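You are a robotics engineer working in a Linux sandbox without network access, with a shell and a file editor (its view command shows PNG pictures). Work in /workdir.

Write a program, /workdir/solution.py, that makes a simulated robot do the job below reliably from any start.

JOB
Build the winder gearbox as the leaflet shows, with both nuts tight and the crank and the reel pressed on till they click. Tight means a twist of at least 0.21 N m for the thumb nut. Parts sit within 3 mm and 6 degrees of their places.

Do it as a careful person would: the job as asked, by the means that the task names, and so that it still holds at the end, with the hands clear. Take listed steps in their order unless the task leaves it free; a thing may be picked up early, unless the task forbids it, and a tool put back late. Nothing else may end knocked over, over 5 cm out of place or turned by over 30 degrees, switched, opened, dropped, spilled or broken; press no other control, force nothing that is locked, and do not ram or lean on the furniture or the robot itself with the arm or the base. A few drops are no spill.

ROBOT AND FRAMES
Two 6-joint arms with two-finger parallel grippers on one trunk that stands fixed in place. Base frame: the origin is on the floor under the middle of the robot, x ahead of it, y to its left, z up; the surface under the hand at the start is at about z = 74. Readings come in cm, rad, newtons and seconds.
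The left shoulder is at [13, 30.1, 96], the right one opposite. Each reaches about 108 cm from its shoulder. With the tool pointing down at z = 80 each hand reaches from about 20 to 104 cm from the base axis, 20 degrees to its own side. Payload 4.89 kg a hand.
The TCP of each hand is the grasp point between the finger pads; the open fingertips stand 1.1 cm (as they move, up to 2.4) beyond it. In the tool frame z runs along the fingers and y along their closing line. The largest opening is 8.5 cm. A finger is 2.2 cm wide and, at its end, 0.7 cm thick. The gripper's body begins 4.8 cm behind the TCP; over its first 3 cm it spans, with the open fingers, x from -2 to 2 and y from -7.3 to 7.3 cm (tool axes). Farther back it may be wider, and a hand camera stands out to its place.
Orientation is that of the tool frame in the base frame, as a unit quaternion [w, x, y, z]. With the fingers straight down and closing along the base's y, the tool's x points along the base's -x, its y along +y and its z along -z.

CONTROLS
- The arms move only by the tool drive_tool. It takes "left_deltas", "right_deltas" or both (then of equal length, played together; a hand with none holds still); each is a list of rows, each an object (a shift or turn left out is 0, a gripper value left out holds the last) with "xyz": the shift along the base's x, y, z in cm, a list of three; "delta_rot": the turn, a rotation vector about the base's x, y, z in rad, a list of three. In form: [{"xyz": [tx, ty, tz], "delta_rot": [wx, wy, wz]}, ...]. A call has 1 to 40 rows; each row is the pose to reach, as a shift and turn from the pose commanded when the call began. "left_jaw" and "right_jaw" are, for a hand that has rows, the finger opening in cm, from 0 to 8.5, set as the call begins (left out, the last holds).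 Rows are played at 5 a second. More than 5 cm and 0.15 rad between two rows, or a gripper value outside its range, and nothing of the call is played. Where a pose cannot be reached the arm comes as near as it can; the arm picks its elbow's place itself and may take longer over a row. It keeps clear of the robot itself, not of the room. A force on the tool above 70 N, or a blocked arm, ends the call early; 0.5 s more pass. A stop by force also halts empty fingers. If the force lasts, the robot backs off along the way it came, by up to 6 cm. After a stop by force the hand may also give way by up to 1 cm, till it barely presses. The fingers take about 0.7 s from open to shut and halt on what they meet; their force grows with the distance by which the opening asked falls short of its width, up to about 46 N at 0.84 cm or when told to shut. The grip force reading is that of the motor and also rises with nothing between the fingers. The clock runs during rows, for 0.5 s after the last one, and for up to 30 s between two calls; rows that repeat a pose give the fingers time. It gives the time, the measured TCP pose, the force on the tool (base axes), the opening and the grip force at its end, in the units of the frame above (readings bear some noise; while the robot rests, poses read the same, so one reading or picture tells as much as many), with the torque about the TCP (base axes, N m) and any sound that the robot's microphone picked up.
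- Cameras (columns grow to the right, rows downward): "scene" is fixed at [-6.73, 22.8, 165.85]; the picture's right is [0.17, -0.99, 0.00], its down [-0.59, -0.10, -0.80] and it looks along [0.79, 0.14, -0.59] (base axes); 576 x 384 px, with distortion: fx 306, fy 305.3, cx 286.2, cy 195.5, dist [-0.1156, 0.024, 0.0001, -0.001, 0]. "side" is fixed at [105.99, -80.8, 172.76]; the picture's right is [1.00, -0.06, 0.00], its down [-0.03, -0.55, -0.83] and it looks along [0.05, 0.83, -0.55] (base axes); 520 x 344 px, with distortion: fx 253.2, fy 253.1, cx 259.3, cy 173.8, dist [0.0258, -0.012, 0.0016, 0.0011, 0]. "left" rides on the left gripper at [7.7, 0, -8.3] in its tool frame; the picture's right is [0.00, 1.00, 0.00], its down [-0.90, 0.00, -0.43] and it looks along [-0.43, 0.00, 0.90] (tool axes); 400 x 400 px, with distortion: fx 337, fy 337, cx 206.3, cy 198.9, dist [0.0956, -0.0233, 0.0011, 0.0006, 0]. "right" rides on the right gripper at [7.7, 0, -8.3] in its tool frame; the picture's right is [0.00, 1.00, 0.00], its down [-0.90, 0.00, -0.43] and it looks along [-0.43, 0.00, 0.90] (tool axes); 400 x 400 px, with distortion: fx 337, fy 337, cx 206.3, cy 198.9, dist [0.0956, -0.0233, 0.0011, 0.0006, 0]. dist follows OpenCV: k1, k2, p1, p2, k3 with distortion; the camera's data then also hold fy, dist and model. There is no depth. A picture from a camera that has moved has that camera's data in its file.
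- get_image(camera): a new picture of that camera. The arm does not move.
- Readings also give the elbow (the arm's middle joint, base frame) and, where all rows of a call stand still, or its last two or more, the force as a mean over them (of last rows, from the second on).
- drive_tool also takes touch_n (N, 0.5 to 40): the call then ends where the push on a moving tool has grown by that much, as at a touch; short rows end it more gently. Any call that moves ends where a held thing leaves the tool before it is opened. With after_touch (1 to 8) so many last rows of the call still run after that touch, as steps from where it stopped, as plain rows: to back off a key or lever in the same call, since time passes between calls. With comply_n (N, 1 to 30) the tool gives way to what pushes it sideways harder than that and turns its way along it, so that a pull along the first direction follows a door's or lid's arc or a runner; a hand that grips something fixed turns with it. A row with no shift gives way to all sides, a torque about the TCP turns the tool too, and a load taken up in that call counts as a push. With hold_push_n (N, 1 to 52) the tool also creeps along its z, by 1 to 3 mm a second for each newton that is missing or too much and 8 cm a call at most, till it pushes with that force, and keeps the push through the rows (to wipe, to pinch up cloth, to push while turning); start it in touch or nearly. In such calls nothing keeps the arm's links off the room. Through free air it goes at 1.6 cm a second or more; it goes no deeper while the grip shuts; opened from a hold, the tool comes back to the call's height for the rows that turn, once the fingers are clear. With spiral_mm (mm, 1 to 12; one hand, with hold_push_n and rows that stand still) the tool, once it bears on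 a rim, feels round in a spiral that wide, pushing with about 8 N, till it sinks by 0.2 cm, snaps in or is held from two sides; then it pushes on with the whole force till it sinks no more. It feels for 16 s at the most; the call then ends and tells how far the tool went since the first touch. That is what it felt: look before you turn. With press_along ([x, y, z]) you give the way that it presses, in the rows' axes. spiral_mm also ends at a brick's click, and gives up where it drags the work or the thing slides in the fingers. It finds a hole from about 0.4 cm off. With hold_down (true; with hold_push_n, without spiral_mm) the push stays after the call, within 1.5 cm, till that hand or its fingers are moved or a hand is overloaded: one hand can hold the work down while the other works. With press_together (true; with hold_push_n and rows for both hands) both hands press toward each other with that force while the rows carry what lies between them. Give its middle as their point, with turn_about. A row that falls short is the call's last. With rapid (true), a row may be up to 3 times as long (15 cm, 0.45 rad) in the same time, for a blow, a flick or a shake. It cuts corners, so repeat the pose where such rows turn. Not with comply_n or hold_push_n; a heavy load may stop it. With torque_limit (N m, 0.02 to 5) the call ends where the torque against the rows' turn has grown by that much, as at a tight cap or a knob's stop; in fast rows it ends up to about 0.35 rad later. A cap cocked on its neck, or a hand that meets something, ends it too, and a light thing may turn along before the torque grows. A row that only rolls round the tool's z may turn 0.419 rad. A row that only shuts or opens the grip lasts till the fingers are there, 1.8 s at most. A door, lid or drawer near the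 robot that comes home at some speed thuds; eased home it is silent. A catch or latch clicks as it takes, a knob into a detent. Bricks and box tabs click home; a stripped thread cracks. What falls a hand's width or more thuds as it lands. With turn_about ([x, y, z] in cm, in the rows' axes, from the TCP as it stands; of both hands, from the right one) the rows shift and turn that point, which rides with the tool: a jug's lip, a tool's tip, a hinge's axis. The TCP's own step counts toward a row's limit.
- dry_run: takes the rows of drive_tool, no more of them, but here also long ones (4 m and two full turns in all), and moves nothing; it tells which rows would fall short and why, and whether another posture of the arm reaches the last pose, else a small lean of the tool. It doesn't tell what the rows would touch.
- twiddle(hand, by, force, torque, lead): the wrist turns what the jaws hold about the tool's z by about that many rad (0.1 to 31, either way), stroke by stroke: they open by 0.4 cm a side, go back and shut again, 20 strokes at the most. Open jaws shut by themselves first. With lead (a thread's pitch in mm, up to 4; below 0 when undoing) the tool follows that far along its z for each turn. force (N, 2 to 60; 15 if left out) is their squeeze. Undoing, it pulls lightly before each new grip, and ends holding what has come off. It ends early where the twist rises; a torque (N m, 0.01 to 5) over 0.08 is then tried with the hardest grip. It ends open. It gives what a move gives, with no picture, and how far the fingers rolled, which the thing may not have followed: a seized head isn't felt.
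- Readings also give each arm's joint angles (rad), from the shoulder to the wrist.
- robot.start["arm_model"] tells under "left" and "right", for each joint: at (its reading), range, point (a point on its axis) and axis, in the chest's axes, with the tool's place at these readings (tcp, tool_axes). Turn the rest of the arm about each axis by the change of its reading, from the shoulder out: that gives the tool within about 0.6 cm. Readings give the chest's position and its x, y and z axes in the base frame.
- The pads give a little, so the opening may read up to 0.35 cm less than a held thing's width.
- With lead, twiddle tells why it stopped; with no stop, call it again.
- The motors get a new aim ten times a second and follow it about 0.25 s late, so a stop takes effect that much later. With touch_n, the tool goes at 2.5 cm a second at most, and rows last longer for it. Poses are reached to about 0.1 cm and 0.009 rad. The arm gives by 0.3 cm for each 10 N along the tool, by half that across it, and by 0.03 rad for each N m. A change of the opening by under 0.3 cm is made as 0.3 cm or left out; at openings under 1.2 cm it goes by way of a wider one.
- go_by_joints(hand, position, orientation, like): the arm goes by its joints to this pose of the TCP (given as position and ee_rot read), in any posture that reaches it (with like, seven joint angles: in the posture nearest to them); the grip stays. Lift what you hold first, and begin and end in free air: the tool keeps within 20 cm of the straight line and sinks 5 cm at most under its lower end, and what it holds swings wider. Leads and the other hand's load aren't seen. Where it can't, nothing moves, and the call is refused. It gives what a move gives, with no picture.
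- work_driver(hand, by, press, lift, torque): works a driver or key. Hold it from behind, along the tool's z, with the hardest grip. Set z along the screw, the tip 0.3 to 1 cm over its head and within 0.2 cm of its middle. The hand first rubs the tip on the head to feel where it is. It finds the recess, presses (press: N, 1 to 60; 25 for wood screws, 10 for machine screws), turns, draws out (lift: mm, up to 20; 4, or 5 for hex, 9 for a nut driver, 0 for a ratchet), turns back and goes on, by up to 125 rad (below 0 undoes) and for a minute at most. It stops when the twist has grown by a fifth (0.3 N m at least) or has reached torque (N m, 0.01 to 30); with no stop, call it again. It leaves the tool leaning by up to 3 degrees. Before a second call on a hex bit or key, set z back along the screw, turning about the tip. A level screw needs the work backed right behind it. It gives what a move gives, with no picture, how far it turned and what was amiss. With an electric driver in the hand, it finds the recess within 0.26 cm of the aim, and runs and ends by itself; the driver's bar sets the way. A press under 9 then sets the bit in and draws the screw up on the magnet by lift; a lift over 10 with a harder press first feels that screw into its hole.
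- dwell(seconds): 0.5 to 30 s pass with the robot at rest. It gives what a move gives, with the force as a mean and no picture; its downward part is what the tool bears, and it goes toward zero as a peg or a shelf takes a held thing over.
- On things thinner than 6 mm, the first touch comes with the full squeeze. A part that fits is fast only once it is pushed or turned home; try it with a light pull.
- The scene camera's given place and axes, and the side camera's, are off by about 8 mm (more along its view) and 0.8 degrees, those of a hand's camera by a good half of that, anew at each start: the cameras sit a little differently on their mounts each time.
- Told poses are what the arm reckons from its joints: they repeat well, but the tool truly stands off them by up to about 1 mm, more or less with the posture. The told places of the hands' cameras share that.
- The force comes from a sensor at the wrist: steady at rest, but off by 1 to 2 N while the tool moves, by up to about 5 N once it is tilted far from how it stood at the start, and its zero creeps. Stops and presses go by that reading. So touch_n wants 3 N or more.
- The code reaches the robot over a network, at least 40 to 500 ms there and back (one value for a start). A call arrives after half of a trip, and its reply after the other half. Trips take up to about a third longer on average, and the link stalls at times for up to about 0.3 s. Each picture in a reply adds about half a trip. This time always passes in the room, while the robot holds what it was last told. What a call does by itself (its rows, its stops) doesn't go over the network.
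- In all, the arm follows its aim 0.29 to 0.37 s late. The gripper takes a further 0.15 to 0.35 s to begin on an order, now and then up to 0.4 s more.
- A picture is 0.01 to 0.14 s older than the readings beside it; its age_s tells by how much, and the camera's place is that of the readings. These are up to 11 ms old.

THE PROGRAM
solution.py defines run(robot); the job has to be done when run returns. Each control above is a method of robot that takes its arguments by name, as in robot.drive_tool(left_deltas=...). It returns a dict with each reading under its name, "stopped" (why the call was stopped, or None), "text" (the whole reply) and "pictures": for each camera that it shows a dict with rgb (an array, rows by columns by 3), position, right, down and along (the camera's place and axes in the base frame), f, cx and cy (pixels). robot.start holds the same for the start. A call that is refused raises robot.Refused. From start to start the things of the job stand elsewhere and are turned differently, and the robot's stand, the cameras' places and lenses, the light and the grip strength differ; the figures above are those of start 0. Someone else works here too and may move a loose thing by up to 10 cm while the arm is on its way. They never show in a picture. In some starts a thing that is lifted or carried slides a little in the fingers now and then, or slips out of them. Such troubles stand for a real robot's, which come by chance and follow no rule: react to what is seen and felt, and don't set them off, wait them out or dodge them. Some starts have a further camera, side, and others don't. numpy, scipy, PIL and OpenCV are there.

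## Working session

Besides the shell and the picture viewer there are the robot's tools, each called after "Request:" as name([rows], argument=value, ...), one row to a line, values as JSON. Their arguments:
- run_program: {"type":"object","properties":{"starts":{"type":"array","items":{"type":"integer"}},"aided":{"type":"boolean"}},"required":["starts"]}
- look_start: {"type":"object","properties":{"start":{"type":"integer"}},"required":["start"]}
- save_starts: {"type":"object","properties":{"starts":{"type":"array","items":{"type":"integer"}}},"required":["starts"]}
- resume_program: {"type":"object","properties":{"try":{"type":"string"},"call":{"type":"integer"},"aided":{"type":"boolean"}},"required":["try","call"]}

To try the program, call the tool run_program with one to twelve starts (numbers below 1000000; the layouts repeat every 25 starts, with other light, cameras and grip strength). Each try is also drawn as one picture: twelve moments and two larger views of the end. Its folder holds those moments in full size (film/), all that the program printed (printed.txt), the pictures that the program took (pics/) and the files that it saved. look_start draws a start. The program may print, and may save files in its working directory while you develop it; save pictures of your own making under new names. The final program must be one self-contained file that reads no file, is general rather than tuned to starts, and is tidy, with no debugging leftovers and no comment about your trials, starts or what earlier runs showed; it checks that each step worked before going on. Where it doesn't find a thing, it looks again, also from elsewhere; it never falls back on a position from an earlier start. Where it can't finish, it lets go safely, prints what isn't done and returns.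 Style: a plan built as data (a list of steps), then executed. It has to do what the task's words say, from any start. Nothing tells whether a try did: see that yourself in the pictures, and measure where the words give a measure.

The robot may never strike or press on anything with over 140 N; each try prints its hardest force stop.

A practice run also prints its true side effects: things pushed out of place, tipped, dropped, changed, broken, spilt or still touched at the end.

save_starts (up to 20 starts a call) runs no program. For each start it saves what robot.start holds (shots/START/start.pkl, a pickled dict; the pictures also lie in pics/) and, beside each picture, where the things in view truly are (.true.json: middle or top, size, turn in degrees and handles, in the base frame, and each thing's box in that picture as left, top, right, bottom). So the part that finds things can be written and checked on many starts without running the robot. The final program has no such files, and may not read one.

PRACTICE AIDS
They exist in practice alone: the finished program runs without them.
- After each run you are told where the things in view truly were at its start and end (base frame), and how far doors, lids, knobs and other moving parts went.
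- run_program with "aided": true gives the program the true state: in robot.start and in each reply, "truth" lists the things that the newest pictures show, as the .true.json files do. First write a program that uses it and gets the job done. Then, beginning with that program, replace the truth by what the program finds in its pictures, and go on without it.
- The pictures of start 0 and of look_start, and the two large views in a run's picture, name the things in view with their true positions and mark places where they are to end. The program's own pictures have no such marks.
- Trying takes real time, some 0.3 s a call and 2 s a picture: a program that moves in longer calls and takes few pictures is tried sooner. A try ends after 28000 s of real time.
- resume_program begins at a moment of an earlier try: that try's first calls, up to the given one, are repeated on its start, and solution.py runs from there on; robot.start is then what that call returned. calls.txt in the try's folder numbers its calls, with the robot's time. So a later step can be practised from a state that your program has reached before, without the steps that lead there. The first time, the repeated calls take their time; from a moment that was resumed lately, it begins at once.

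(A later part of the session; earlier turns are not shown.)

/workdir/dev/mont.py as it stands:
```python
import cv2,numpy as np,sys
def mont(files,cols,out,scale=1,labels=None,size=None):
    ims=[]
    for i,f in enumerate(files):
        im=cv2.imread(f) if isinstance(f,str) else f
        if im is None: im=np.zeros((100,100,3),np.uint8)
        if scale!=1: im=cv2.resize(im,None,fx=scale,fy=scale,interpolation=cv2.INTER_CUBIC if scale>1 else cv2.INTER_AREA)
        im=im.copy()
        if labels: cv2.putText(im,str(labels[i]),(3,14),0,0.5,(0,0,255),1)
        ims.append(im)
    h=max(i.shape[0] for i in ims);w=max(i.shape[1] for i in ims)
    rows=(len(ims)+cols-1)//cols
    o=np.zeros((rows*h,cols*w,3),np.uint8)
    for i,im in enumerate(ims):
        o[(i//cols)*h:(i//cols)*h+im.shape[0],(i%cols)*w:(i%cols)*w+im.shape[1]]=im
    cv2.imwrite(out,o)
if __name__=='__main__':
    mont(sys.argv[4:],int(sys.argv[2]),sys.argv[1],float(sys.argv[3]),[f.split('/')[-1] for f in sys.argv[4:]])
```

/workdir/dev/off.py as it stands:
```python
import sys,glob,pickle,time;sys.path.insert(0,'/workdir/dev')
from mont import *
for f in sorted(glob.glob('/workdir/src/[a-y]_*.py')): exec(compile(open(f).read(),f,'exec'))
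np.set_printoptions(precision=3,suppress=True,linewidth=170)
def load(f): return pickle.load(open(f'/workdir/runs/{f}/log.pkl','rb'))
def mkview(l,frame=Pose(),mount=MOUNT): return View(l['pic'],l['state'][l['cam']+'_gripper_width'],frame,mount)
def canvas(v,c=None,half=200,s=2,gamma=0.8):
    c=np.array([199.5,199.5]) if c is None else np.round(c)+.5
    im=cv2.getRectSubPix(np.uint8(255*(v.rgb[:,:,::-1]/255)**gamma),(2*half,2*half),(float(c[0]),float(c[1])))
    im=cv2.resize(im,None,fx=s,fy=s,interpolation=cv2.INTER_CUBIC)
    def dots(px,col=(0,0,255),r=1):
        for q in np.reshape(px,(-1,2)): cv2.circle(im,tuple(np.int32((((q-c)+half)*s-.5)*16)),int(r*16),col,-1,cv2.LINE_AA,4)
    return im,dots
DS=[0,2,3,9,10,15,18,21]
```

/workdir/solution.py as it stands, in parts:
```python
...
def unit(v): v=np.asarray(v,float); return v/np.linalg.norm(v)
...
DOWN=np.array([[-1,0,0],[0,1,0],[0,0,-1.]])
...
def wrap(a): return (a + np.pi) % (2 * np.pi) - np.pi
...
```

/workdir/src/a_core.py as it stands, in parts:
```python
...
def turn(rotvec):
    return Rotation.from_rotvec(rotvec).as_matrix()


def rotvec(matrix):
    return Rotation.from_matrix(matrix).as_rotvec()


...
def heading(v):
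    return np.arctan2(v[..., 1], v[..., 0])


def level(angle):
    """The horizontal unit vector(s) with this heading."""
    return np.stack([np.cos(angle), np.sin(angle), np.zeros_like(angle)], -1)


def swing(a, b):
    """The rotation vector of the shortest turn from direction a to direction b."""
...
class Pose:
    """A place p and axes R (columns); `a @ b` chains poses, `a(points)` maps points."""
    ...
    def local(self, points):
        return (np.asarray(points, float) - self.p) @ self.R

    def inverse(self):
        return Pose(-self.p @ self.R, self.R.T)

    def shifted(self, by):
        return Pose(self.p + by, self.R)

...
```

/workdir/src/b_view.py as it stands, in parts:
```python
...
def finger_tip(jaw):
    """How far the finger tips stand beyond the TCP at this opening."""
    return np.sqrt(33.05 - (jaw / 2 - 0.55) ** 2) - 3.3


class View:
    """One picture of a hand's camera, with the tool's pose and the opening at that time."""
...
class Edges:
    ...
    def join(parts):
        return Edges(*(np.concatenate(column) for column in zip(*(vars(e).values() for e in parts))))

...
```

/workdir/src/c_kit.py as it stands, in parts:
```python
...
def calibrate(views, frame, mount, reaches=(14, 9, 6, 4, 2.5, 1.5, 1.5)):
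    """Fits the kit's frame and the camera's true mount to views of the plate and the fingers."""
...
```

View /workdir/dev/a.png

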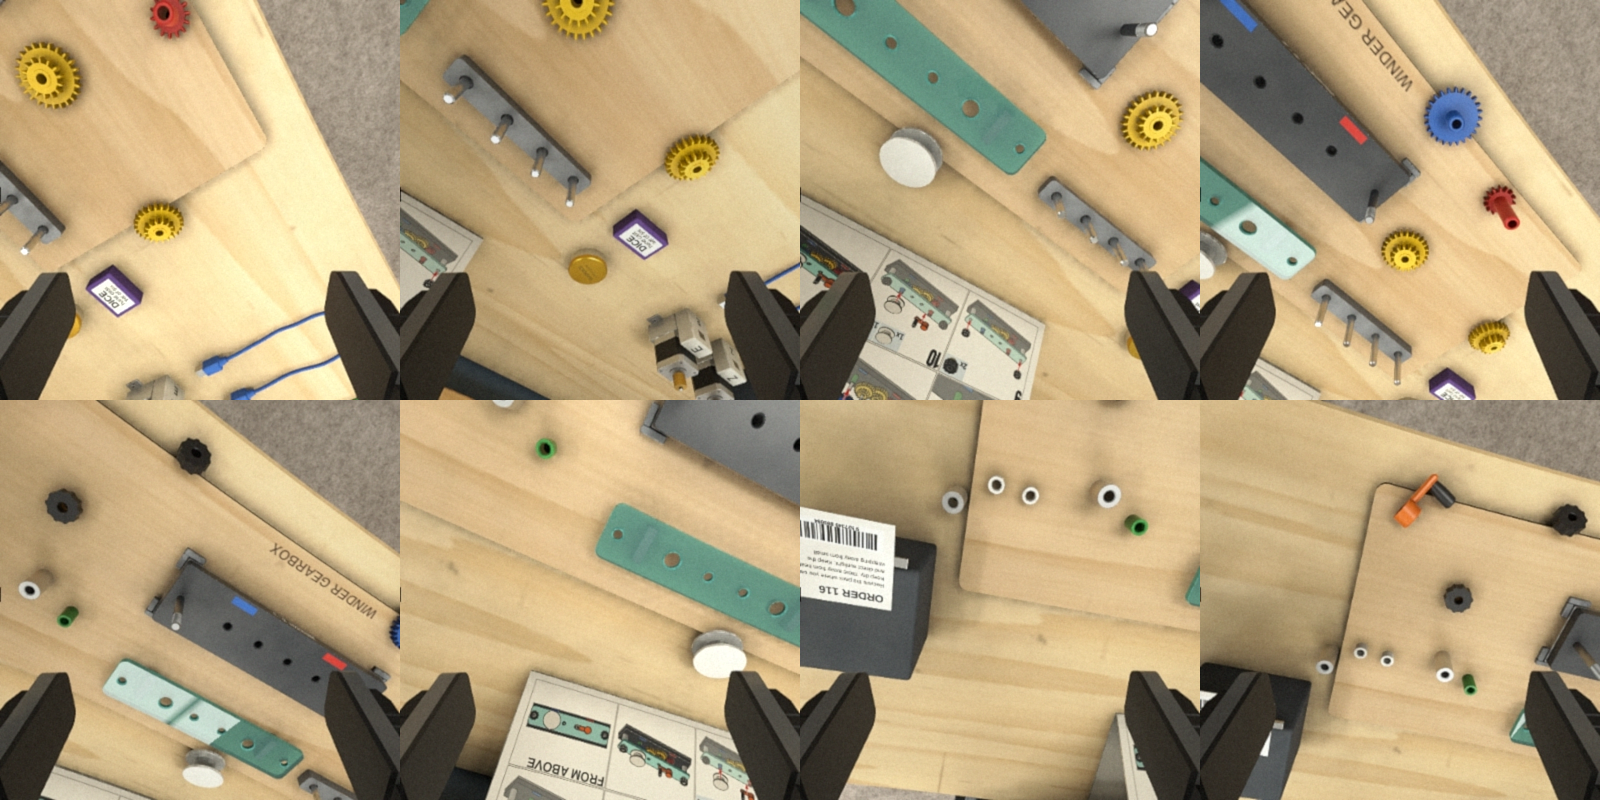

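```bash
cd /workdir; cat > src/d_arm.py <<'E'
# ---------------------------------------------------------------- the arm

FLIP = np.diag([1.0, -1.0, -1.0])          # the tool's axes with the fingers down and the camera toward +x


def tool_axes(spin, lean=(0, 0, 0)):
    """Fingers down with the camera toward heading `spin`, then tipped by the rotation vector `lean`."""
    return turn(lean) @ turn(spin * Z) @ FLIP


def spin_and_lean(R):
    lean = swing(-Z, R[:, 2])
    return heading((turn(-lean) @ R)[:, 0]), lean


class Arm:
    """One arm with its elbow up, steered in `frame`."""
    LINKS, SIDE, WRIST, TOOL, ROLL = 81.7, 13.4, 10.0, 24.2, 2.95

    def __init__(self, robot, hand):
        self.robot, self.hand = robot, hand
        self.hub_in_base = np.add(robot.start["arm_model"][hand]["point"][0], robot.start["chest position"])
        self.sign = -1.0 if hand == "left" else 1.0
        self.frame, self.mount = Pose(), MOUNT
        self.reply, self.bias = robot.start, np.zeros(3)
        self.aim_in_base = self.told

    @property
    def told(self):
        w, x, y, z = self.reply[self.hand + "_ee_rot"]
        return Pose(self.reply[self.hand + "_position"], Rotation.from_quat([x, y, z, w]).as_matrix())

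    @property
    def pose(self):
        """Where the tool is, as the last reply tells it."""
        return self.frame.inverse() @ self.told.shifted(self.bias)

    @property
    def aim(self):
        """Where the tool was last sent."""
        return self.frame.inverse() @ self.aim_in_base

    @property
    def hub(self):
        return self.frame.local(self.hub_in_base)

    @property
    def jaw(self):
        return float(self.reply[self.hand + "_gripper_width"])

    @property
    def force(self):
        return np.array(self.reply[self.hand + "_contact_force"]) @ self.frame.R

    def posture(self, p, R):
        """The reach that the arm has to spare at these poses, and the roll of its last joint."""
        wrist = p - self.TOOL * R[..., 2] - self.hub
        radius = np.hypot(wrist[..., 0], wrist[..., 1])
        azimuth = heading(wrist) - self.sign * np.arcsin(np.minimum(self.SIDE / radius, 1))
        fifth = unit(np.cross(R[..., 2], level(azimuth + np.pi / 2)))
        fourth = wrist - self.WRIST * fifth
        spare = self.LINKS - np.hypot((fourth * level(azimuth)).sum(-1), fourth[..., 2])
        return spare, np.arctan2((fifth * R[..., 1]).sum(-1), -(fifth * R[..., 0]).sum(-1))

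    def reaches(self, p, R, margin=0.8):
        spare, roll = self.posture(p, R)
        return (spare > margin) & (np.abs(roll) < self.ROLL)

    def call(self, control, **arguments):
        """Runs a control after which the tool's aim is wherever it has ended."""
        self.reply = getattr(self.robot, control)(**arguments)
        self.aim_in_base = self.told.shifted(self.bias)
        return self.reply

    def drive(self, poses, jaw=None, **options):
        """Plays these poses as rows; tells why the call was stopped, if it was."""
        start, goals = self.aim_in_base, [self.frame @ pose for pose in poses]
        options[self.hand + "_deltas"] = [{"xyz": (goal.p - start.p).tolist(),
                                           "delta_rot": rotvec(goal.R @ start.R.T).tolist()} for goal in goals]
        if jaw is not None:
            options[self.hand + "_jaw"] = float(np.clip(jaw, 0, 8.5))
        stopped = self.call("drive_tool", **options)["stopped"]
        yielding = "hold_push_n" in options or "comply_n" in options
        if not stopped and not yielding and np.linalg.norm(self.aim_in_base.p - goals[-1].p) < 2:
            self.aim_in_base = goals[-1]
        return stopped

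    def path(self, start, goal, step, twist=0.13):
        """Rows from start to goal that roll the tool the way round which its last joint allows."""
        (spin0, lean0), (spin1, lean1) = spin_and_lean(start.R), spin_and_lean(goal.R)
        roll = self.posture(start.p, start.R)[1] - self.posture(goal.p, goal.R)[1]
        spin = wrap(spin1 - spin0)
        if abs(spin) > 0.3:
            spin = roll + wrap(spin - roll)
        count = np.linalg.norm(goal.p - start.p) / step, (abs(spin) + np.linalg.norm(lean1 - lean0)) / twist
        count = max(1, int(np.ceil(max(count))))
        return [Pose(start.p + t * (goal.p - start.p), tool_axes(spin0 + t * spin, lean0 + t * (lean1 - lean0)))
                for t in np.arange(1, count + 1) / count]

    def go(self, *goals, jaw=None, step=3.5, settle=1, **options):
        """Moves straight from goal to goal; tells why it was stopped, if it was."""
        rows, start = [], self.aim
        for goal in goals:
            rows += self.path(start, goal, step)
            start = goal
        rows += [start] * settle
        while rows:
            turned = np.cumsum([np.linalg.norm(rotvec(b.R @ a.R.T)) for a, b in zip([self.aim] + rows, rows)])
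            count = min(40, int(np.sum(turned < 2.8)))
            stopped = self.drive(rows[:count], jaw, **options)
            if stopped:
                return stopped
            rows = rows[count:]
        return None

    def set_jaw(self, jaw):
        return self.drive([self.aim] * 2, jaw)

    def look(self):
        """A picture from the hand's camera; the tool must rest in free air."""
        picture = self.robot.get_image(camera=self.hand)["pictures"][self.hand]
        view = View(picture, self.jaw, self.frame, self.mount)
        self.bias = view.tool_in_base.p - self.told.p
        self.aim_in_base = view.tool_in_base
        return view

    def viewpoint(self, target, distance, pixel=(206, 180), spin=None, lowest=10.0):
        """A reachable pose from which the camera shows the target at this pixel."""
        outward = level(heading(target - self.hub))
        spin = heading(-outward) if spin is None else spin
        ray = self.mount.R @ unit([(pixel[0] - 206) / 337, (pixel[1] - 199) / 337, 1])
        for lean in np.radians(np.arange(0, 55, 5)):
            R = tool_axes(spin, lean * np.cross(outward, Z))
            p = target - R @ (self.mount.p + distance * ray)
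            p = p + R @ ray * max(lowest - p[2], 0) / (R @ ray)[2]
            if self.reaches(p, R, 1.5):
                break
        return Pose(p, R)
E
cat > dev/xp.py <<'E'
# ---- experiment helpers (development only)
import pickle, os, time
np.set_printoptions(precision=2, suppress=True, linewidth=170)
class Spy:
    def __init__(s, robot):
        s.r=robot; s.Refused=robot.Refused; s.start=robot.start; s.n=0; s.log=[]; s.truth=robot.start.get('truth') or []; s.state=robot.start; s.tag=''
    def __getattr__(s, name):
        f=getattr(s.r,name)
        def g(**kw):
            o=f(**kw); s.n+=1
            if o.get('truth') is not None: s.truth=o['truth']
            if name=='get_image':
                c=kw['camera']; s.log.append(dict(n=s.n,name=s.tag,cam=c,pic=o['pictures'][c],state={k:v for k,v in s.state.items() if k not in('pictures','truth','arm_model')},truth=s.truth))
            elif 'time' in o: s.state=o
            return o
        return g
def save_state(spy, arm, name, extra=None):
    d={k:v for k,v in vars(arm).items() if k not in('robot','reply')}
    d={k:(('P',v.p,v.R) if isinstance(v,Pose) else v) for k,v in d.items()}
    pickle.dump(dict(arm=d,n=spy.n,extra=extra),open(f'state_{name}.pkl','wb')); print('STATE',name,'call',spy.n)
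def load_state(spy, path):
    s=pickle.load(open(path,'rb')); arm=Arm.__new__(Arm)
    for k,v in s['arm'].items(): setattr(arm,k,Pose(v[1],v[2]) if isinstance(v,tuple) and v[0]=='P' else v)
    arm.robot=spy; arm.reply=spy.start; spy.n=s['n']; return arm,s['extra']
def dump(spy,arm):
    if spy.log: spy.log[0]['cal']=(arm.frame.p,arm.frame.R,arm.mount.p,arm.mount.R)
    pickle.dump(spy.log,open('log.pkl','wb'))
def truths(spy,arm,name,near=None,r=3):
    T=[(arm.frame.local(t['centre']),t) for t in spy.truth if t['name']==name]
    if near is not None: T=[x for x in T if np.linalg.norm(x[0][:2]-np.array(near)[:2])<r]
    return T
def tell(spy,arm,name,near=None):
    return [(c.round(2).tolist(),t.get('tilt'),t.get('yaw')) for c,t in truths(spy,arm,name,near)]
def brief(arm):
    t=arm.reply['text']; keep=[l for l in t.split('\n') if not l.startswith(('left_','right_','chest','time'))]
    return f"{arm.pose.p} F{arm.force.round(1)} w{arm.jaw:.2f} | "+' '.join(keep)[:260]
def setup(spy):
    c=[t for t in spy.truth if t['name']=='acrylic cover'][0]
    K=turn(np.radians(c['yaw'])*Z); o=np.array(c['centre'])-12*K[:,1]; o[2]=75
    h,g=('left','right') if o[1]>0 else ('right','left')
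    other=Arm(spy,g); other.go(Pose([40,-35 if g=='right' else 35,105],DOWN))
    arm=Arm(spy,h); arm.frame=Pose(o,K); views=[]
    for spin,pitch,dist,w in [(-90,0,30,8.5),(-90,20,26,2),(0,-15,25,4),(90,0,25,8.5)]:
        R=tool_axes(np.radians(spin))@turn(np.radians(-pitch)*Y)
        cam=Pose([0,0,0],R)@MOUNT; p=2*Z-dist*cam.axis-cam.p
        arm.go(Pose(p,R),jaw=w,settle=2); spy.tag='base'; views.append(arm.look())
    arm.frame,arm.mount,q=calibrate(views,arm.frame,MOUNT); print('cal',round(q,2),arm.frame.p-o,arm.mount.p-MOUNT.p)
    return arm
E
cat > dev/bx.sh <<'E'
#!/bin/bash
# build an experiment: bx.sh dev/file.py
cd /workdir; cat src/[a-y]_*.py dev/xp.py "$@" > solution.py; python3 -c "import ast;ast.parse(open('solution.py').read())"
E
chmod +x dev/bx.sh
cat > dev/m1.py <<'E'
def run(robot):
    spy=Spy(robot); arm=setup(spy); R=tool_axes(0.0)
    try:
        save_state(spy,arm,'cal')
        # accuracy of moves
        for d in ([0,0,16],[0.05,0,16],[0.05,0.2,16],[0.05,0.2,10],[-15,10,14],[0,0,16]):
            arm.go(Pose(d,R)); told=arm.frame.local(arm.told.p); v=arm.look()
            print('mv',d,(v.tool.p-d).round(3),(told-v.tool.p).round(3),np.degrees(rotvec(v.tool.R@R.T)))
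        for i,x in enumerate((-17.15,-21.15,-25.15,-29.15)):
            lean=0
            while not arm.reaches(np.array([x,13.5,11]),tool_axes(0,lean*Y)): lean+=0.05
            R=tool_axes(0,lean*Y); g=np.array([x,13.5,4.6]); 
            arm.go(Pose(g+6*Z,R),jaw=3); spy.tag='hover'; arm.look()
            c=truths(spy,arm,'steel axle',g,1.5)[0][0]; g[:2]=c[:2]
            arm.go(Pose(g,R),step=2); arm.set_jaw(0); print('grip',lean,brief(arm))
            arm.go(Pose(g+1*Z,R),step=.3); print(' lift',brief(arm))
            arm.go(Pose(g+8*Z,R)); spy.tag='held'; arm.look()
            off=[0,0.08,0.16,0.25][i]
            t=np.array([AXLE_X[i],off,4.6+2.0]); arm.go(Pose(t+6*Z,R),Pose(t+0.6*Z,R)); spy.tag='over'; arm.look(); print(' over',tell(spy,arm,'steel axle',t))
            arm.go(Pose(t-2.2*Z,R),step=0.15,touch_n=6); print(' down',brief(arm))
            if arm.pose.p[2]>t[2]-0.5:
                arm.drive([arm.aim]*3,hold_push_n=15,spiral_mm=4,press_along=(-Z).tolist()); print(' spiral',brief(arm))
            arm.drive([arm.aim]*10,hold_push_n=25,press_along=(-Z).tolist()) if 0 else None
            arm.go(arm.aim.shifted(-1.5*Z),step=0.1,touch_n=25); print(' press',brief(arm))
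            arm.set_jaw(2.5); arm.go(arm.aim.shifted(7*Z)); spy.tag='done'; arm.look(); print(' done',tell(spy,arm,'steel axle',t))
        save_state(spy,arm,'axles')
    finally: dump(spy,arm)
E
dev/bx.sh dev/m1.py
```

```text
(no output)
```

Request:
run_program(starts=[0], aided=true)

```text
start 0: the program ran to its end; ended at 142 s after 81 calls; force stops 0; side effects: none; picture: runs/008_start0/film.png
truly, at the start (base frame, cm): crank gear middle [81.2, 56.6, 77.5], turned 162.0 degrees; short spacer middle [57.5, 10.5, 75.5], turned -35.0 degrees; long spacer middle [64.8, 16.8, 76.0], turned 104.0 degrees; double gear middle [87.9, 47.6, 76.0], turned -70.0 degrees; double gear middle [100.2, 58.7, 75.7], turned -79.0 degrees; reel gear middle [73.3, 51.1, 76.5], turned -157.0 degrees; short spacer middle [55.2, 8.6, 75.5], turned -20.0 degrees; metal pillar middle [60.7, 15.7, 76.5], turned -59.0 degrees; metal pillar middle [54.2, 4.9, 75.5], turned 18.0 degrees; acrylic cover middle [81.0, 27.9, 76.5], turned -135.0 degrees; thumb nut middle [52.9, 32.2, 75.2], turned 38.0 degrees; thumb nut middle [54.5, 20.6, 75.7], turned 120.0 degrees; crank middle [45.3, 22.0, 75.9], turned 105.0 degrees; take-up reel middle [89.2, 25.8, 75.8], turned 49.0 degrees; address label middle [52.5, -3.7, 81.5], turned -135.0 degrees; label feeder middle [55.9, -7.1, 77.7], turned -135.0 degrees
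truly, at the end (base frame, cm): steel axle middle [68.5, 32.4, 78.3], turned -135.0 degrees; steel axle middle [71.2, 35.1, 78.3], turned -135.0 degrees; steel axle middle [73.8, 37.8, 78.3], turned -136.0 degrees; steel axle middle [76.5, 40.4, 78.3], turned -135.0 degrees; crank gear middle [81.3, 56.6, 77.5], turned 162.0 degrees; double gear middle [87.9, 47.6, 76.0], turned -70.0 degrees; double gear middle [100.2, 58.7, 75.7], turned -79.0 degrees; reel gear middle [73.3, 51.0, 76.5], turned -157.0 degrees; metal pillar middle [60.7, 15.7, 76.5], turned -59.0 degrees; metal pillar middle [54.2, 4.9, 75.5], turned 18.0 degrees; acrylic cover middle [81.0, 27.9, 76.5], turned -135.0 degrees; thumb nut middle [54.5, 20.6, 75.7], turned 120.0 degrees; crank middle [45.3, 22.0, 75.9], turned 105.0 degrees; gearbox base middle [72.5, 36.4, 78.6], turned -135.0 degrees; gearbox kit board middle [75.3, 33.6, 75.1], turned -135.0 degrees; address label middle [52.5, -3.7, 81.5], turned -135.0 degrees
uch as was asked; the commanded pose now lies on the row's line, as far along as the tool got
 done [([-1.91, -0.0, 3.35], 0, -136.0)]
grip 0.2 [-25.23  13.55   4.64] F[-0.1 -0.4  1.1] w0.80 | left joints allow a turn about the tool's z of: [3.665, -2.269]
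 lift [-25.24  13.55   5.62] F[-0.1 -0.9 -0.4] w0.80 | left joints allow a turn about the tool's z of: [3.665, -2.269]
 over [([1.91, 0.28, 5.05], 0, -136.0)]
 down [1.83 0.09 6.51] F[-0.2 -2.1  0.3] w0.80 | left joints allow a turn about the tool's z of: [3.665, -2.269] stopped in row 8 (left hand): the force on the tool changed by as much as was asked; the commanded pose now lies on the row's line, as far along as the tool got
 spiral [1.86 0.02 5.45] F[-0.4 -0.8  2.1] w0.80 | left joints allow a turn about the tool's z of: [3.665, -2.269] the left tool went since the first touch: [-0.08, 0.09, -1.09] stopped in row 3 (left hand): it sank and bears again, or is held from two sides; the commanded pose is now the measured one
 press [1.86 0.02 5.45] F[ 0.2 -0.6  3.7] w0.80 | left joints allow a turn about the tool's z of: [3.665, -2.269] stopped in row 13 (left hand): the force on the tool changed by as much as was asked; the commanded pose now lies on the row's line, as far along as the tool got
 done [([1.84, 0.06, 3.35], 0, -136.0)]
grip 0.35 [-29.25  13.58   4.64] F[-0.4 -1.2  0.1] w0.80 | left joints allow a turn about the tool's z of: [3.665, -2.443]
 lift [-29.24  13.59   5.66] F[-0.7 -1.4 -0.1] w0.80 | left joints allow a turn about the tool's z of: [3.665, -2.443]
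 over [([5.73, 0.27, 5.05], 0, -135.0)]
 down [5.66 0.24 6.6 ] F[-1.1 -2.5  1.1] w0.80 | left joints allow a turn about the tool's z of: [3.84, -2.269] stopped in row 8 (left hand): the force on the tool changed by as much as was asked; the commanded pose now lies on the row's line, as far along as the tool got
 spiral [5.66 0.05 5.47] F[-1.  -1.7  0.8] w0.80 | left joints allow a turn about the tool's z of: [3.84, -2.269] the left tool went since the first touch: [-0.14, 0.2, -1.16] stopped in row 3 (left hand): it sank and bears again, or is held from two sides; the commanded pose is now the measured one
 press [5.65 0.07 5.47] F[-0.6 -2.6  3.3] w0.80 | left joints allow a turn about the tool's z of: [3.84, -2.269] stopped in row 14 (left hand): the force on the tool changed by as much as was asked; the commanded pose now lies on the row's line, as far along as the tool got
 done [([5.66, 0.06, 3.35], 0, -135.0)]
STATE axles call 81
```

```bash
cd /workdir; sed 's/left joints allow a turn about the tool.s z of: \[[^]]*\]//' runs/008_start0/printed.txt | cut -c1-260 | head -32; cat runs/008_start0/calls.txt | sed -n 24,45p | cut -c1-200; sed -i "s/keep=\[l for l in t.split('\\\\n') if not l.startswith(('left_','right_','chest','time'))\]/keep=[l.split('; the commanded')[0] for l in t.split('\\\\n') if not l.startswith(('left_','right_','chest','time','left joints','right joints'))]/" dev/xp.py; grep keep= dev/xp.py
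python3 - <<'E'
exec(open('/workdir/dev/off.py').read())
L=load('008_start0')
ims=[np.ascontiguousarray(l['pic']['rgb'][:,:,::-1]) for l in L if l['name'] in('hover','held','over','done')]
mont(ims[:4]+ims[-4:],4,'dev/a.png',1)
E
```

```text
cal 0.9 [-0.06  0.06 -0.05] [0.14 0.32 0.42]
STATE cal call 9
mv [0, 0, 16] [-0.07  0.09  0.03] [ 0.05 -0.02 -0.02] [-0.1   0.07  0.06]
mv [0.05, 0, 16] [ 0.03 -0.01  0.03] [ 0.07  0.   -0.05] [-0.11  0.09  0.08]
mv [0.05, 0.2, 16] [-0.04 -0.05 -0.04] [ 0.07  0.01 -0.04] [-0.13  0.06  0.09]
mv [0.05, 0.2, 10] [ 0.03  0.07 -0.01] [ 0.07  0.   -0.06] [ 0.3  -0.19 -0.41]
mv [-15, 10, 14] [ 0.06 -0.1  -0.04] [ 0.03 -0.   -0.07] [-0.19  0.04  0.09]
mv [0, 0, 16] [-0.06  0.06  0.03] [ 0.06  0.   -0.04] [-0.17  0.08  0.09]
grip 0 [-17.18  13.56   4.67] F[-0.6 -0.2  0. ] w0.80 | 
 lift [-17.17  13.58   5.68] F[-0.4  0.4 -0.6] w0.80 | 
 over [([-5.65, 0.07, 5.05], 1, -135.0)]
 down [-5.76  0.    6.39] F[-0.7 -0.8  0.4] w0.80 |  stopped in row 9 (left hand): the force on the tool changed by as much as was asked; the commanded pose now lies on the row's line, as far along as the tool got
 spiral [-5.63  0.01  5.42] F[-0.9  0.1  1. ] w0.80 |  the left tool went since the first touch: [-0.08, -0.07, 0.0] stopped in row 3 (left hand): it sank and bears again, or is held from two sides; the commanded pose is now the measured one
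 press [-5.73  0.03  5.24] F[ 1.7 -1.8  2.4] w0.80 |  stopped in row 16 (left hand): the force on the tool changed by as much as was asked; the commanded pose now lies on the row's line, as far along as the tool got
 done [([-5.65, 0.07, 3.35], 0, -135.0)]
grip 0.05 [-21.18  13.53   4.64] F[-0.8  0.1  0.7] w0.80 | 
 lift [-21.16  13.52   5.66] F[-0.8 -0.4 -0.2] w0.80 | 
 over [([-1.91, 0.14, 5.15], 0, -135.0)]
 down [-1.91  0.01  6.41] F[-0.4 -0.6  0.4] w0.80 |  stopped in row 10 (left hand): the force on the tool changed by as much as was asked; the commanded pose now lies on the row's line, as far along as the tool got
 spiral [-1.85  0.02  5.42] F[-1.   0.1  1.8] w0.80 |  the left tool went since the first touch: [-0.02, -0.02, -0.98] stopped in row 3 (left hand): it sank and bears again, or is held from two sides; the commanded pose is now the measured one
 press [-1.96  0.05  5.04] F[ 2.  -2.   4.5] w0.80 |  stopped in row 16 (left hand): the force on the tool changed by as much as was asked; the commanded pose now lies on the row's line, as far along as the tool got
 done [([-1.91, -0.0, 3.35], 0, -136.0)]
grip 0.2 [-25.23  13.55   4.64] F[-0.1 -0.4  1.1] w0.80 | 
 lift [-25.24  13.55   5.62] F[-0.1 -0.9 -0.4] w0.80 | 
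 over [([1.91, 0.28, 5.05], 0, -136.0)]
 down [1.83 0.09 6.51] F[-0.2 -2.1  0.3] w0.80 |  stopped in row 8 (left hand): the force on the tool changed by as much as was asked; the commanded pose now lies on the row's line, as far along as the tool got
 spiral [1.86 0.02 5.45] F[-0.4 -0.8  2.1] w0.80 |  the left tool went since the first touch: [-0.08, 0.09, -1.09] stopped in row 3 (left hand): it sank and bears again, or is held from two sides; the commanded pose is now the measured one
 press [1.86 0.02 5.45] F[ 0.2 -0.6  3.7] w0.80 |  stopped in row 13 (left hand): the force on the tool changed by as much as was asked; the commanded pose now lies on the row's line, as far along as the tool got
 done [([1.84, 0.06, 3.35], 0, -136.0)]
grip 0.35 [-29.25  13.58   4.64] F[-0.4 -1.2  0.1] w0.80 | 
 lift [-29.24  13.59   5.66] F[-0.7 -1.4 -0.1] w0.80 | 
 over [([5.73, 0.27, 5.05], 0, -135.0)]
24 35.0 s drive_tool
25 36.8 s drive_tool
26 38.7 s drive_tool
27 40.3 s drive_tool
28 40.4 s get_image
29 43.1 s drive_tool
30 43.2 s get_image
31 45.7 s drive_tool
32 53.5 s drive_tool
33 57.4 s drive_tool
34 59.0 s drive_tool
35 60.4 s drive_tool
36 60.6 s get_image
37 62.8 s drive_tool
38 63.0 s get_image
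39 64.8 s drive_tool
40 66.7 s drive_tool
41 68.5 s drive_tool
42 70.1 s drive_tool
43 70.2 s get_image
44 73.1 s drive_tool
45 73.2 s get_image
    t=arm.reply['text']; keep=[l.split('; the commanded')[0] for l in t.split('\n') if not l.startswith(('left_','right_','chest','time','left joints','right joints'))]
```

View /workdir/dev/a.png

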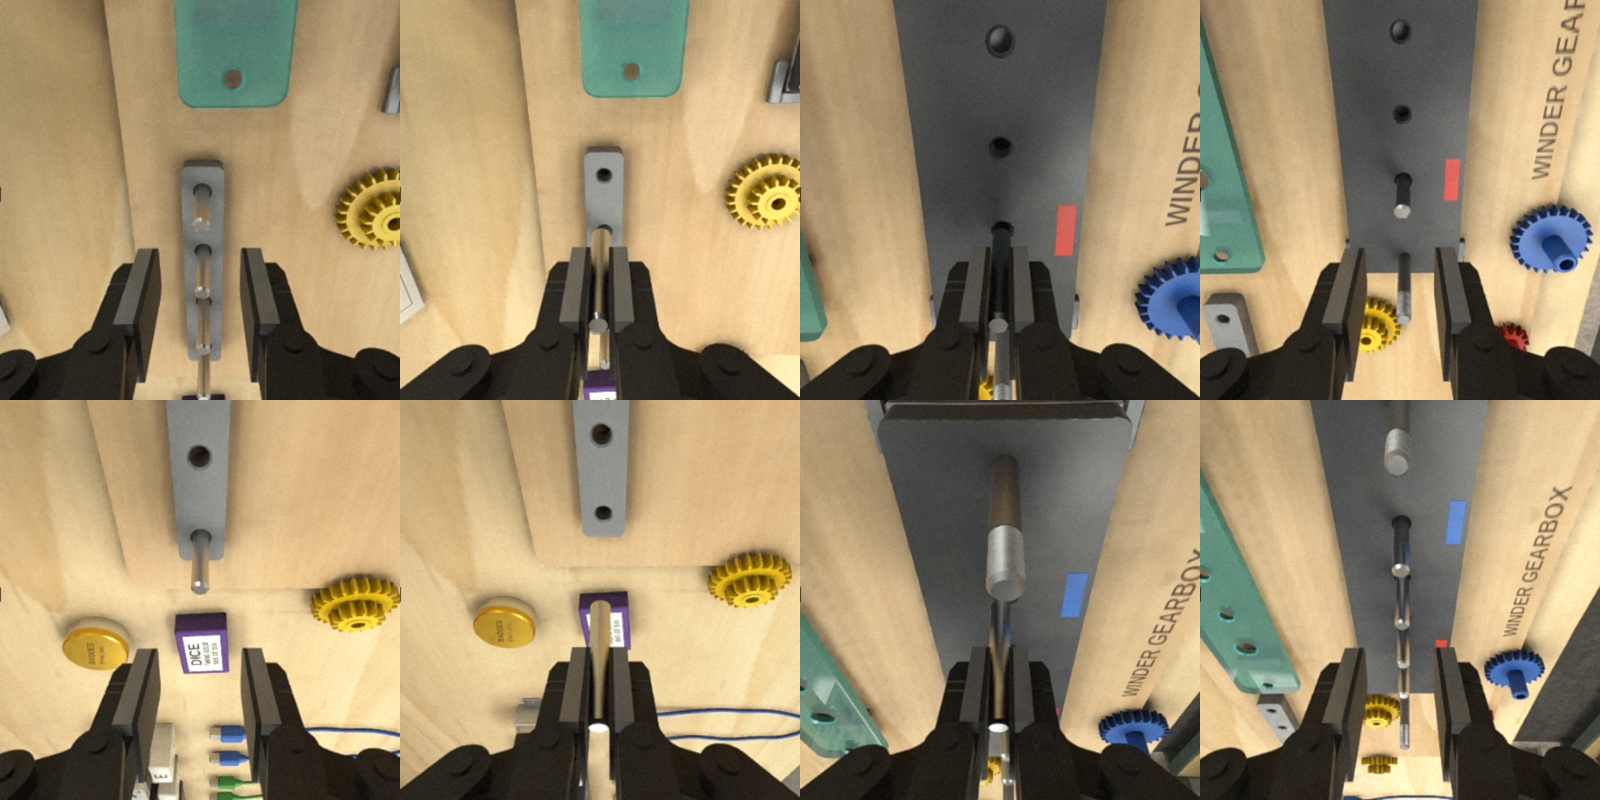

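```bash
cd /workdir; cat >> dev/xp.py <<'E'
def settle(arm,goal,n=2):
    for _ in range(n):
        v=arm.look()
        if np.linalg.norm(v.tool.p-goal.p)<0.04 and np.linalg.norm(rotvec(v.tool.R@goal.R.T))<0.003: break
        arm.go(goal)
def xpick(spy,arm,name,near,width,tip,h,axis=Z,spin=0.0,extra=1.6):
    "returns grip: pose of part (origin bottom centre) in tool frame"
    c=np.array(near,float); axis=unit(axis); lean=0
    Rp=turn(swing(Z,axis))@turn(spin*Z)
    while True:
        Rt=Rp@tool_axes(0,lean*Y)
        if arm.reaches(c+8*axis,Rt) or lean>0.7: break
        lean+=0.05
    def tool(c): 
        b=c-h/2*axis
        return Pose(b,Rp),Pose(b+(tip+1.1*np.sin(lean))*axis-finger_tip(width)*Rt[:,2],Rt)
    P,T=tool(c); up=arm.aim; arm.go(Pose([*up.p[:2],max(up.p[2],15)],up.R),Pose([*T.p[:2],15],Rt),T.shifted(4.5*axis),jaw=width+extra); spy.tag='hover '+name; arm.look()
    t=truths(spy,arm,name,c,1.5)
    if t: P,T=tool(t[0][0])
    arm.go(T.shifted(1*axis),T,step=1.5); arm.set_jaw(0); print(name,'grip',round(lean,2),brief(arm))
    grip=arm.pose.inverse()@P
    arm.go(T.shifted(1*axis),step=.5); arm.go(Pose([*T.p[:2],15],Rt)); 
    return grip
def xplace(spy,arm,name,grip,x,seat,entry,width,off=(0,0),spin=0.0,push=10,release=True):
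    at=lambda z: Pose([x+off[0],off[1],z],turn(spin*Z))@grip.inverse()
    arm.go(at(10),at(entry+0.5)); spy.tag='over '+name; settle(arm,at(entry+.5)); print(' over',tell(spy,arm,name,[x,0]))
    z=lambda: (arm.pose@grip).p[2]
    for k in range(3):
        g=arm.aim; arm.go(g.shifted((seat-.35-z())*Z),step=0.2,touch_n=5); print(' down',round(z()-seat,2),brief(arm)[:70])
        if z()<seat+.1: break
        arm.drive([arm.aim]*3,hold_push_n=push,spiral_mm=3,press_along=(-Z).tolist()); print(' spiral',round(z()-seat,2),brief(arm))
        if z()<seat+.1: break
    if release:
        arm.set_jaw(width+1); arm.go(arm.aim.shifted(5*Z)); spy.tag='done '+name; arm.look(); print(' done',tell(spy,arm,name,[x,0]))
E
cat > dev/m2.py <<'E'
def run(robot):
    spy=Spy(robot); arm,_=load_state(spy,'/workdir/runs/008_start0/state_axles.pkl')
    try:
        g=xpick(spy,arm,'crank gear',[-20.4,-8.2,2.55],1.45,3.3,5.1); xplace(spy,arm,'crank gear',g,-5.7,2,5.8,1.45)
        g=xpick(spy,arm,'short spacer',[28.9,7.7,.5],1.4,.2,1); xplace(spy,arm,'short spacer',g,1.9,2,5.8,1.4,off=(0,.1))
        g=xpick(spy,arm,'long spacer',[19.3,8.4,1],1.4,.4,2); xplace(spy,arm,'long spacer',g,5.7,2,5.8,1.4,off=(.2,0))
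        save_state(spy,arm,'spacers')
        g=xpick(spy,arm,'double gear',[-18.8,2.9,1],3.15,1.15,2); xplace(spy,arm,'double gear',g,-1.9,2,5.8,3.15)
        g=xpick(spy,arm,'double gear',[-35.4,3.8,.7],3.15,1.15,2,axis=[-.28,0,.96]); xplace(spy,arm,'double gear',g,1.9,3,5.8,3.15)
        g=xpick(spy,arm,'short spacer',[31.9,7.4,.5],1.4,.2,1); xplace(spy,arm,'short spacer',g,-1.9,4,5.8,1.4)
        g=xpick(spy,arm,'reel gear',[-11,-9.8,1.55],1.45,1.3,3.1); xplace(spy,arm,'reel gear',g,5.7,4,5.8,1.45)
        save_state(spy,arm,'gears')
    finally: dump(spy,arm)
E
dev/bx.sh dev/m2.py
```

```text
(no output)
```

Request:
resume_program(try="008_start0", call=81, aided=true)

```text
start 0: the program ran to its end; ended at 385 s after 114 calls; force stops 0; side effects: none; picture: runs/009_start0/film.png
truly, at the start (base frame, cm): crank gear middle [81.2, 56.6, 77.5], turned 162.0 degrees; short spacer middle [57.5, 10.5, 75.5], turned -35.0 degrees; long spacer middle [64.8, 16.8, 76.0], turned 104.0 degrees; double gear middle [87.9, 47.6, 76.0], turned -70.0 degrees; double gear middle [100.2, 58.7, 75.7], turned -79.0 degrees; reel gear middle [73.3, 51.1, 76.5], turned -157.0 degrees; short spacer middle [55.2, 8.6, 75.5], turned -20.0 degrees; metal pillar middle [60.7, 15.7, 76.5], turned -59.0 degrees; metal pillar middle [54.2, 4.9, 75.5], turned 18.0 degrees; acrylic cover middle [81.0, 27.9, 76.5], turned -135.0 degrees; thumb nut middle [52.9, 32.2, 75.2], turned 38.0 degrees; thumb nut middle [54.5, 20.6, 75.7], turned 120.0 degrees; crank middle [45.3, 22.0, 75.9], turned 105.0 degrees; take-up reel middle [89.2, 25.8, 75.8], turned 49.0 degrees; address label middle [52.5, -3.7, 81.5], turned -135.0 degrees; label feeder middle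 [55.9, -7.1, 77.7], turned -135.0 degrees
truly, at the end (base frame, cm): steel axle middle [71.2, 35.1, 78.3], turned -120.0 degrees; steel axle middle [73.9, 37.8, 78.3], turned -132.0 degrees; crank gear middle [76.6, 40.5, 79.5], turned 160.0 degrees; short spacer middle [71.2, 35.1, 77.5], turned -42.0 degrees; double gear middle [73.9, 37.8, 78.0], turned -68.0 degrees; double gear middle [79.5, 35.7, 76.3], turned -178.0 degrees; reel gear middle [68.4, 32.3, 80.5], turned -157.0 degrees; short spacer middle [73.9, 37.8, 79.5], turned -8.0 degrees; metal pillar middle [60.7, 15.7, 76.5], turned -59.0 degrees; metal pillar middle [54.2, 4.9, 75.5], turned 18.0 degrees; acrylic cover middle [81.0, 27.9, 76.5], turned -135.0 degrees; thumb nut middle [54.5, 20.6, 75.7], turned 120.0 degrees; crank middle [45.2, 22.0, 75.9], turned 106.0 degrees; gearbox base middle [72.5, 36.4, 78.6], turned -135.0 degrees; gearbox kit board middle [75.3, 33.6, 75.1], turned -135.0 degrees; address label middle [52.5, -3.7, 81.5], turned -135.0 degrees
, 2.55], 0, -35.0)]
long spacer grip 0 [19.27  8.44  2.85] F[ 0.1 -0.   0.2] w1.37 | 
 over [([5.94, 0.06, 7.25], 0, 104.0)]
 down 0.09 [5.77 0.01 4.89] F[-1.6  0.3  0.3] w1.37 | stopped in row 25 (left han
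 done [([5.66, 0.06, 3.05], 0, 104.0)]
STATE spacers call 125
double gear grip 0 [-18.8    3.01   3.6 ] F[-0.7 -0.1  0.5] w3.15 | 
 over [([-1.91, -0.0, 7.25], 0, -70.0)]
 down 0.02 [-1.89 -0.03  5.57] F[-0.6  0.1  1.3] w3.15 | stopped in row 24 (left 
 done [([-1.91, -0.0, 3.05], 0, -70.0)]
double gear grip 0.65 [-34.7    3.96   3.8 ] F[-0.  -1.7  3. ] w2.53 | 
 over [([1.63, -0.01, 7.25], 1, -84.0)]
 down 2.87 [3.42 0.07 9.62] F[-0.9 -2.6  1.2] w2.53 | stopped in row 6 (left hand
 spiral 2.89 [3.14 0.06 9.63] F[ 1.1 -2.8  8.3] w2.53 | the left tool went since the first touch: [0.19, 0.21, 0.01]
 down 2.91 [3.16 0.06 9.65] F[ 0.5 -2.3  1.1] w2.53 | stopped in row 4 (left hand
 spiral 2.89 [2.92 0.04 9.63] F[ 0.1 -2.7  9. ] w2.53 | the left tool went since the first touch: [0.16, 0.15, -0.01]
 down 2.92 [2.92 0.09 9.65] F[-0.2 -2.8  1.7] w2.53 | stopped in row 4 (left hand
 spiral 2.89 [2.59 0.02 9.63] F[ 0.7 -2.7  8.3] w2.53 | the left tool went since the first touch: [0.19, 0.19, -0.01]
 done [([0.85, 0.07, 6.85], 1, -84.0)]
short spacer grip 0 [31.92  7.45  2.75] F[-0.4 -0.3 -0.2] w1.41 | 
 over [([-1.98, 0.07, 7.05], 15, -17.0)]
 down 2.52 [-1.98 -0.02  9.23] F[-0.5 -0.4  3.9] w1.41 | stopped in row 4 (left h
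 spiral 1.94 [-1.68  0.03  8.65] F[-0.1 -0.5  2. ] w1.41 | the left tool went since the first touch: [-0.13, -0.22, -0.59] stopped in row 3 (left hand): it sank and bears again, or is held from two sides
 down 1.95 [-1.68  0.04  8.66] F[-0.1  0.   1.3] w1.41 | stopped in row 3 (left h
 spiral 1.22 [-2.11  0.14  7.93] F[ 0.1 -1.4  1.6] w1.41 | the left tool went since the first touch: [0.32, 0.23, -0.69] stopped in row 3 (left hand): it sank and bears again, or is held from two sides
 down 1.21 [-2.12  0.13  7.92] F[-0.4 -0.9  1. ] w1.41 | stopped in row 3 (left h
 spiral 0.09 [-1.99 -0.08  6.8 ] F[-0.1 -0.2  1.3] w1.37 | the left tool went since the first touch: [-0.23, 0.05, -1.14] stopped in row 3 (left hand): it sank and bears again, or is held from two sides
 done [([-1.98, 0.07, 4.55], 0, -8.0)]
reel gear grip 0 [-10.97  -9.76   3.81] F[-0.4 -0.4  0.8] w1.41 | 
 over [([5.8, 0.06, 7.85], 0, -157.0)]
 down 0.06 [5.73 0.05 7.88] F[-0.2 -0.2  1.6] w1.41 | stopped in row 15 (left han
 done [([5.8, 0.06, 5.55], 0, -157.0)]
STATE gears call 195
```

```bash
cd /workdir; head -12 runs/009_start0/printed.txt | cut -c1-200; python3 - <<'E'
exec(open('/workdir/dev/off.py').read())
L=load('009_start0')
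print([(l['n'],l['name']) for l in L])
S=[l for i,l in enumerate(L) if i+1==len(L) or L[i+1]['name']!=l['name']]
S=[S[i] for i in (1,4,7,10,11,12,13,14,16,17,19,20)]
ims=[np.ascontiguousarray(l['pic']['rgb'][:,:,::-1]) for l in S]
mont(ims,4,'dev/a.png',1,[l['name'] for l in S])
E
```

```text
crank gear grip 0 [-20.56  -7.95   5.68] F[-0.5  0.2  0.4] w1.41 | 
 over [([-5.65, 0.07, 8.95], 1, 162.0)]
 down -0.05 [-5.71  0.03  7.64] F[-0.8 -0.2  0.9] w1.41 | stopped in row 25 (left 
 done [([-5.65, 0.07, 4.55], 0, 163.0)]
short spacer grip 0 [28.91  7.7   2.73] F[-0.4 -0.4  0.4] w1.37 | 
 over [([1.77, 0.14, 6.85], 0, -34.0)]
 down 0.0 [1.92 0.06 4.69] F[ 0.6 -0.4  1.1] w1.37 | stopped in row 25 (left han
 done [([1.84, 0.06, 2.55], 0, -35.0)]
long spacer grip 0 [19.27  8.44  2.85] F[ 0.1 -0.   0.2] w1.37 | 
 over [([5.94, 0.06, 7.25], 0, 104.0)]
 down 0.09 [5.77 0.01 4.89] F[-1.6  0.3  0.3] w1.37 | stopped in row 25 (left han
 done [([5.66, 0.06, 3.05], 0, 104.0)]
[(83, 'hover crank gear'), (89, 'over crank gear'), (91, 'over crank gear'), (95, 'done crank gear'), (97, 'hover short spacer'), (103, 'over short spacer'), (105, 'over short spacer'), (110, 'done short spacer'), (112, 'hover long spacer'), (118, 'over long spacer'), (120, 'over long spacer'), (125, 'done long spacer'), (127, 'hover double gear'), (133, 'over double gear'), (135, 'over double gear'), (140, 'done double gear'), (142, 'hover double gear'), (148, 'over double gear'), (150, 'over double gear'), (160, 'done double gear'), (162, 'hover short spacer'), (168, 'over short spacer'), (170, 'over short spacer'), (180, 'done short spacer'), (182, 'hover reel gear'), (188, 'over reel gear'), (190, 'over reel gear'), (195, 'done reel gear')]
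```

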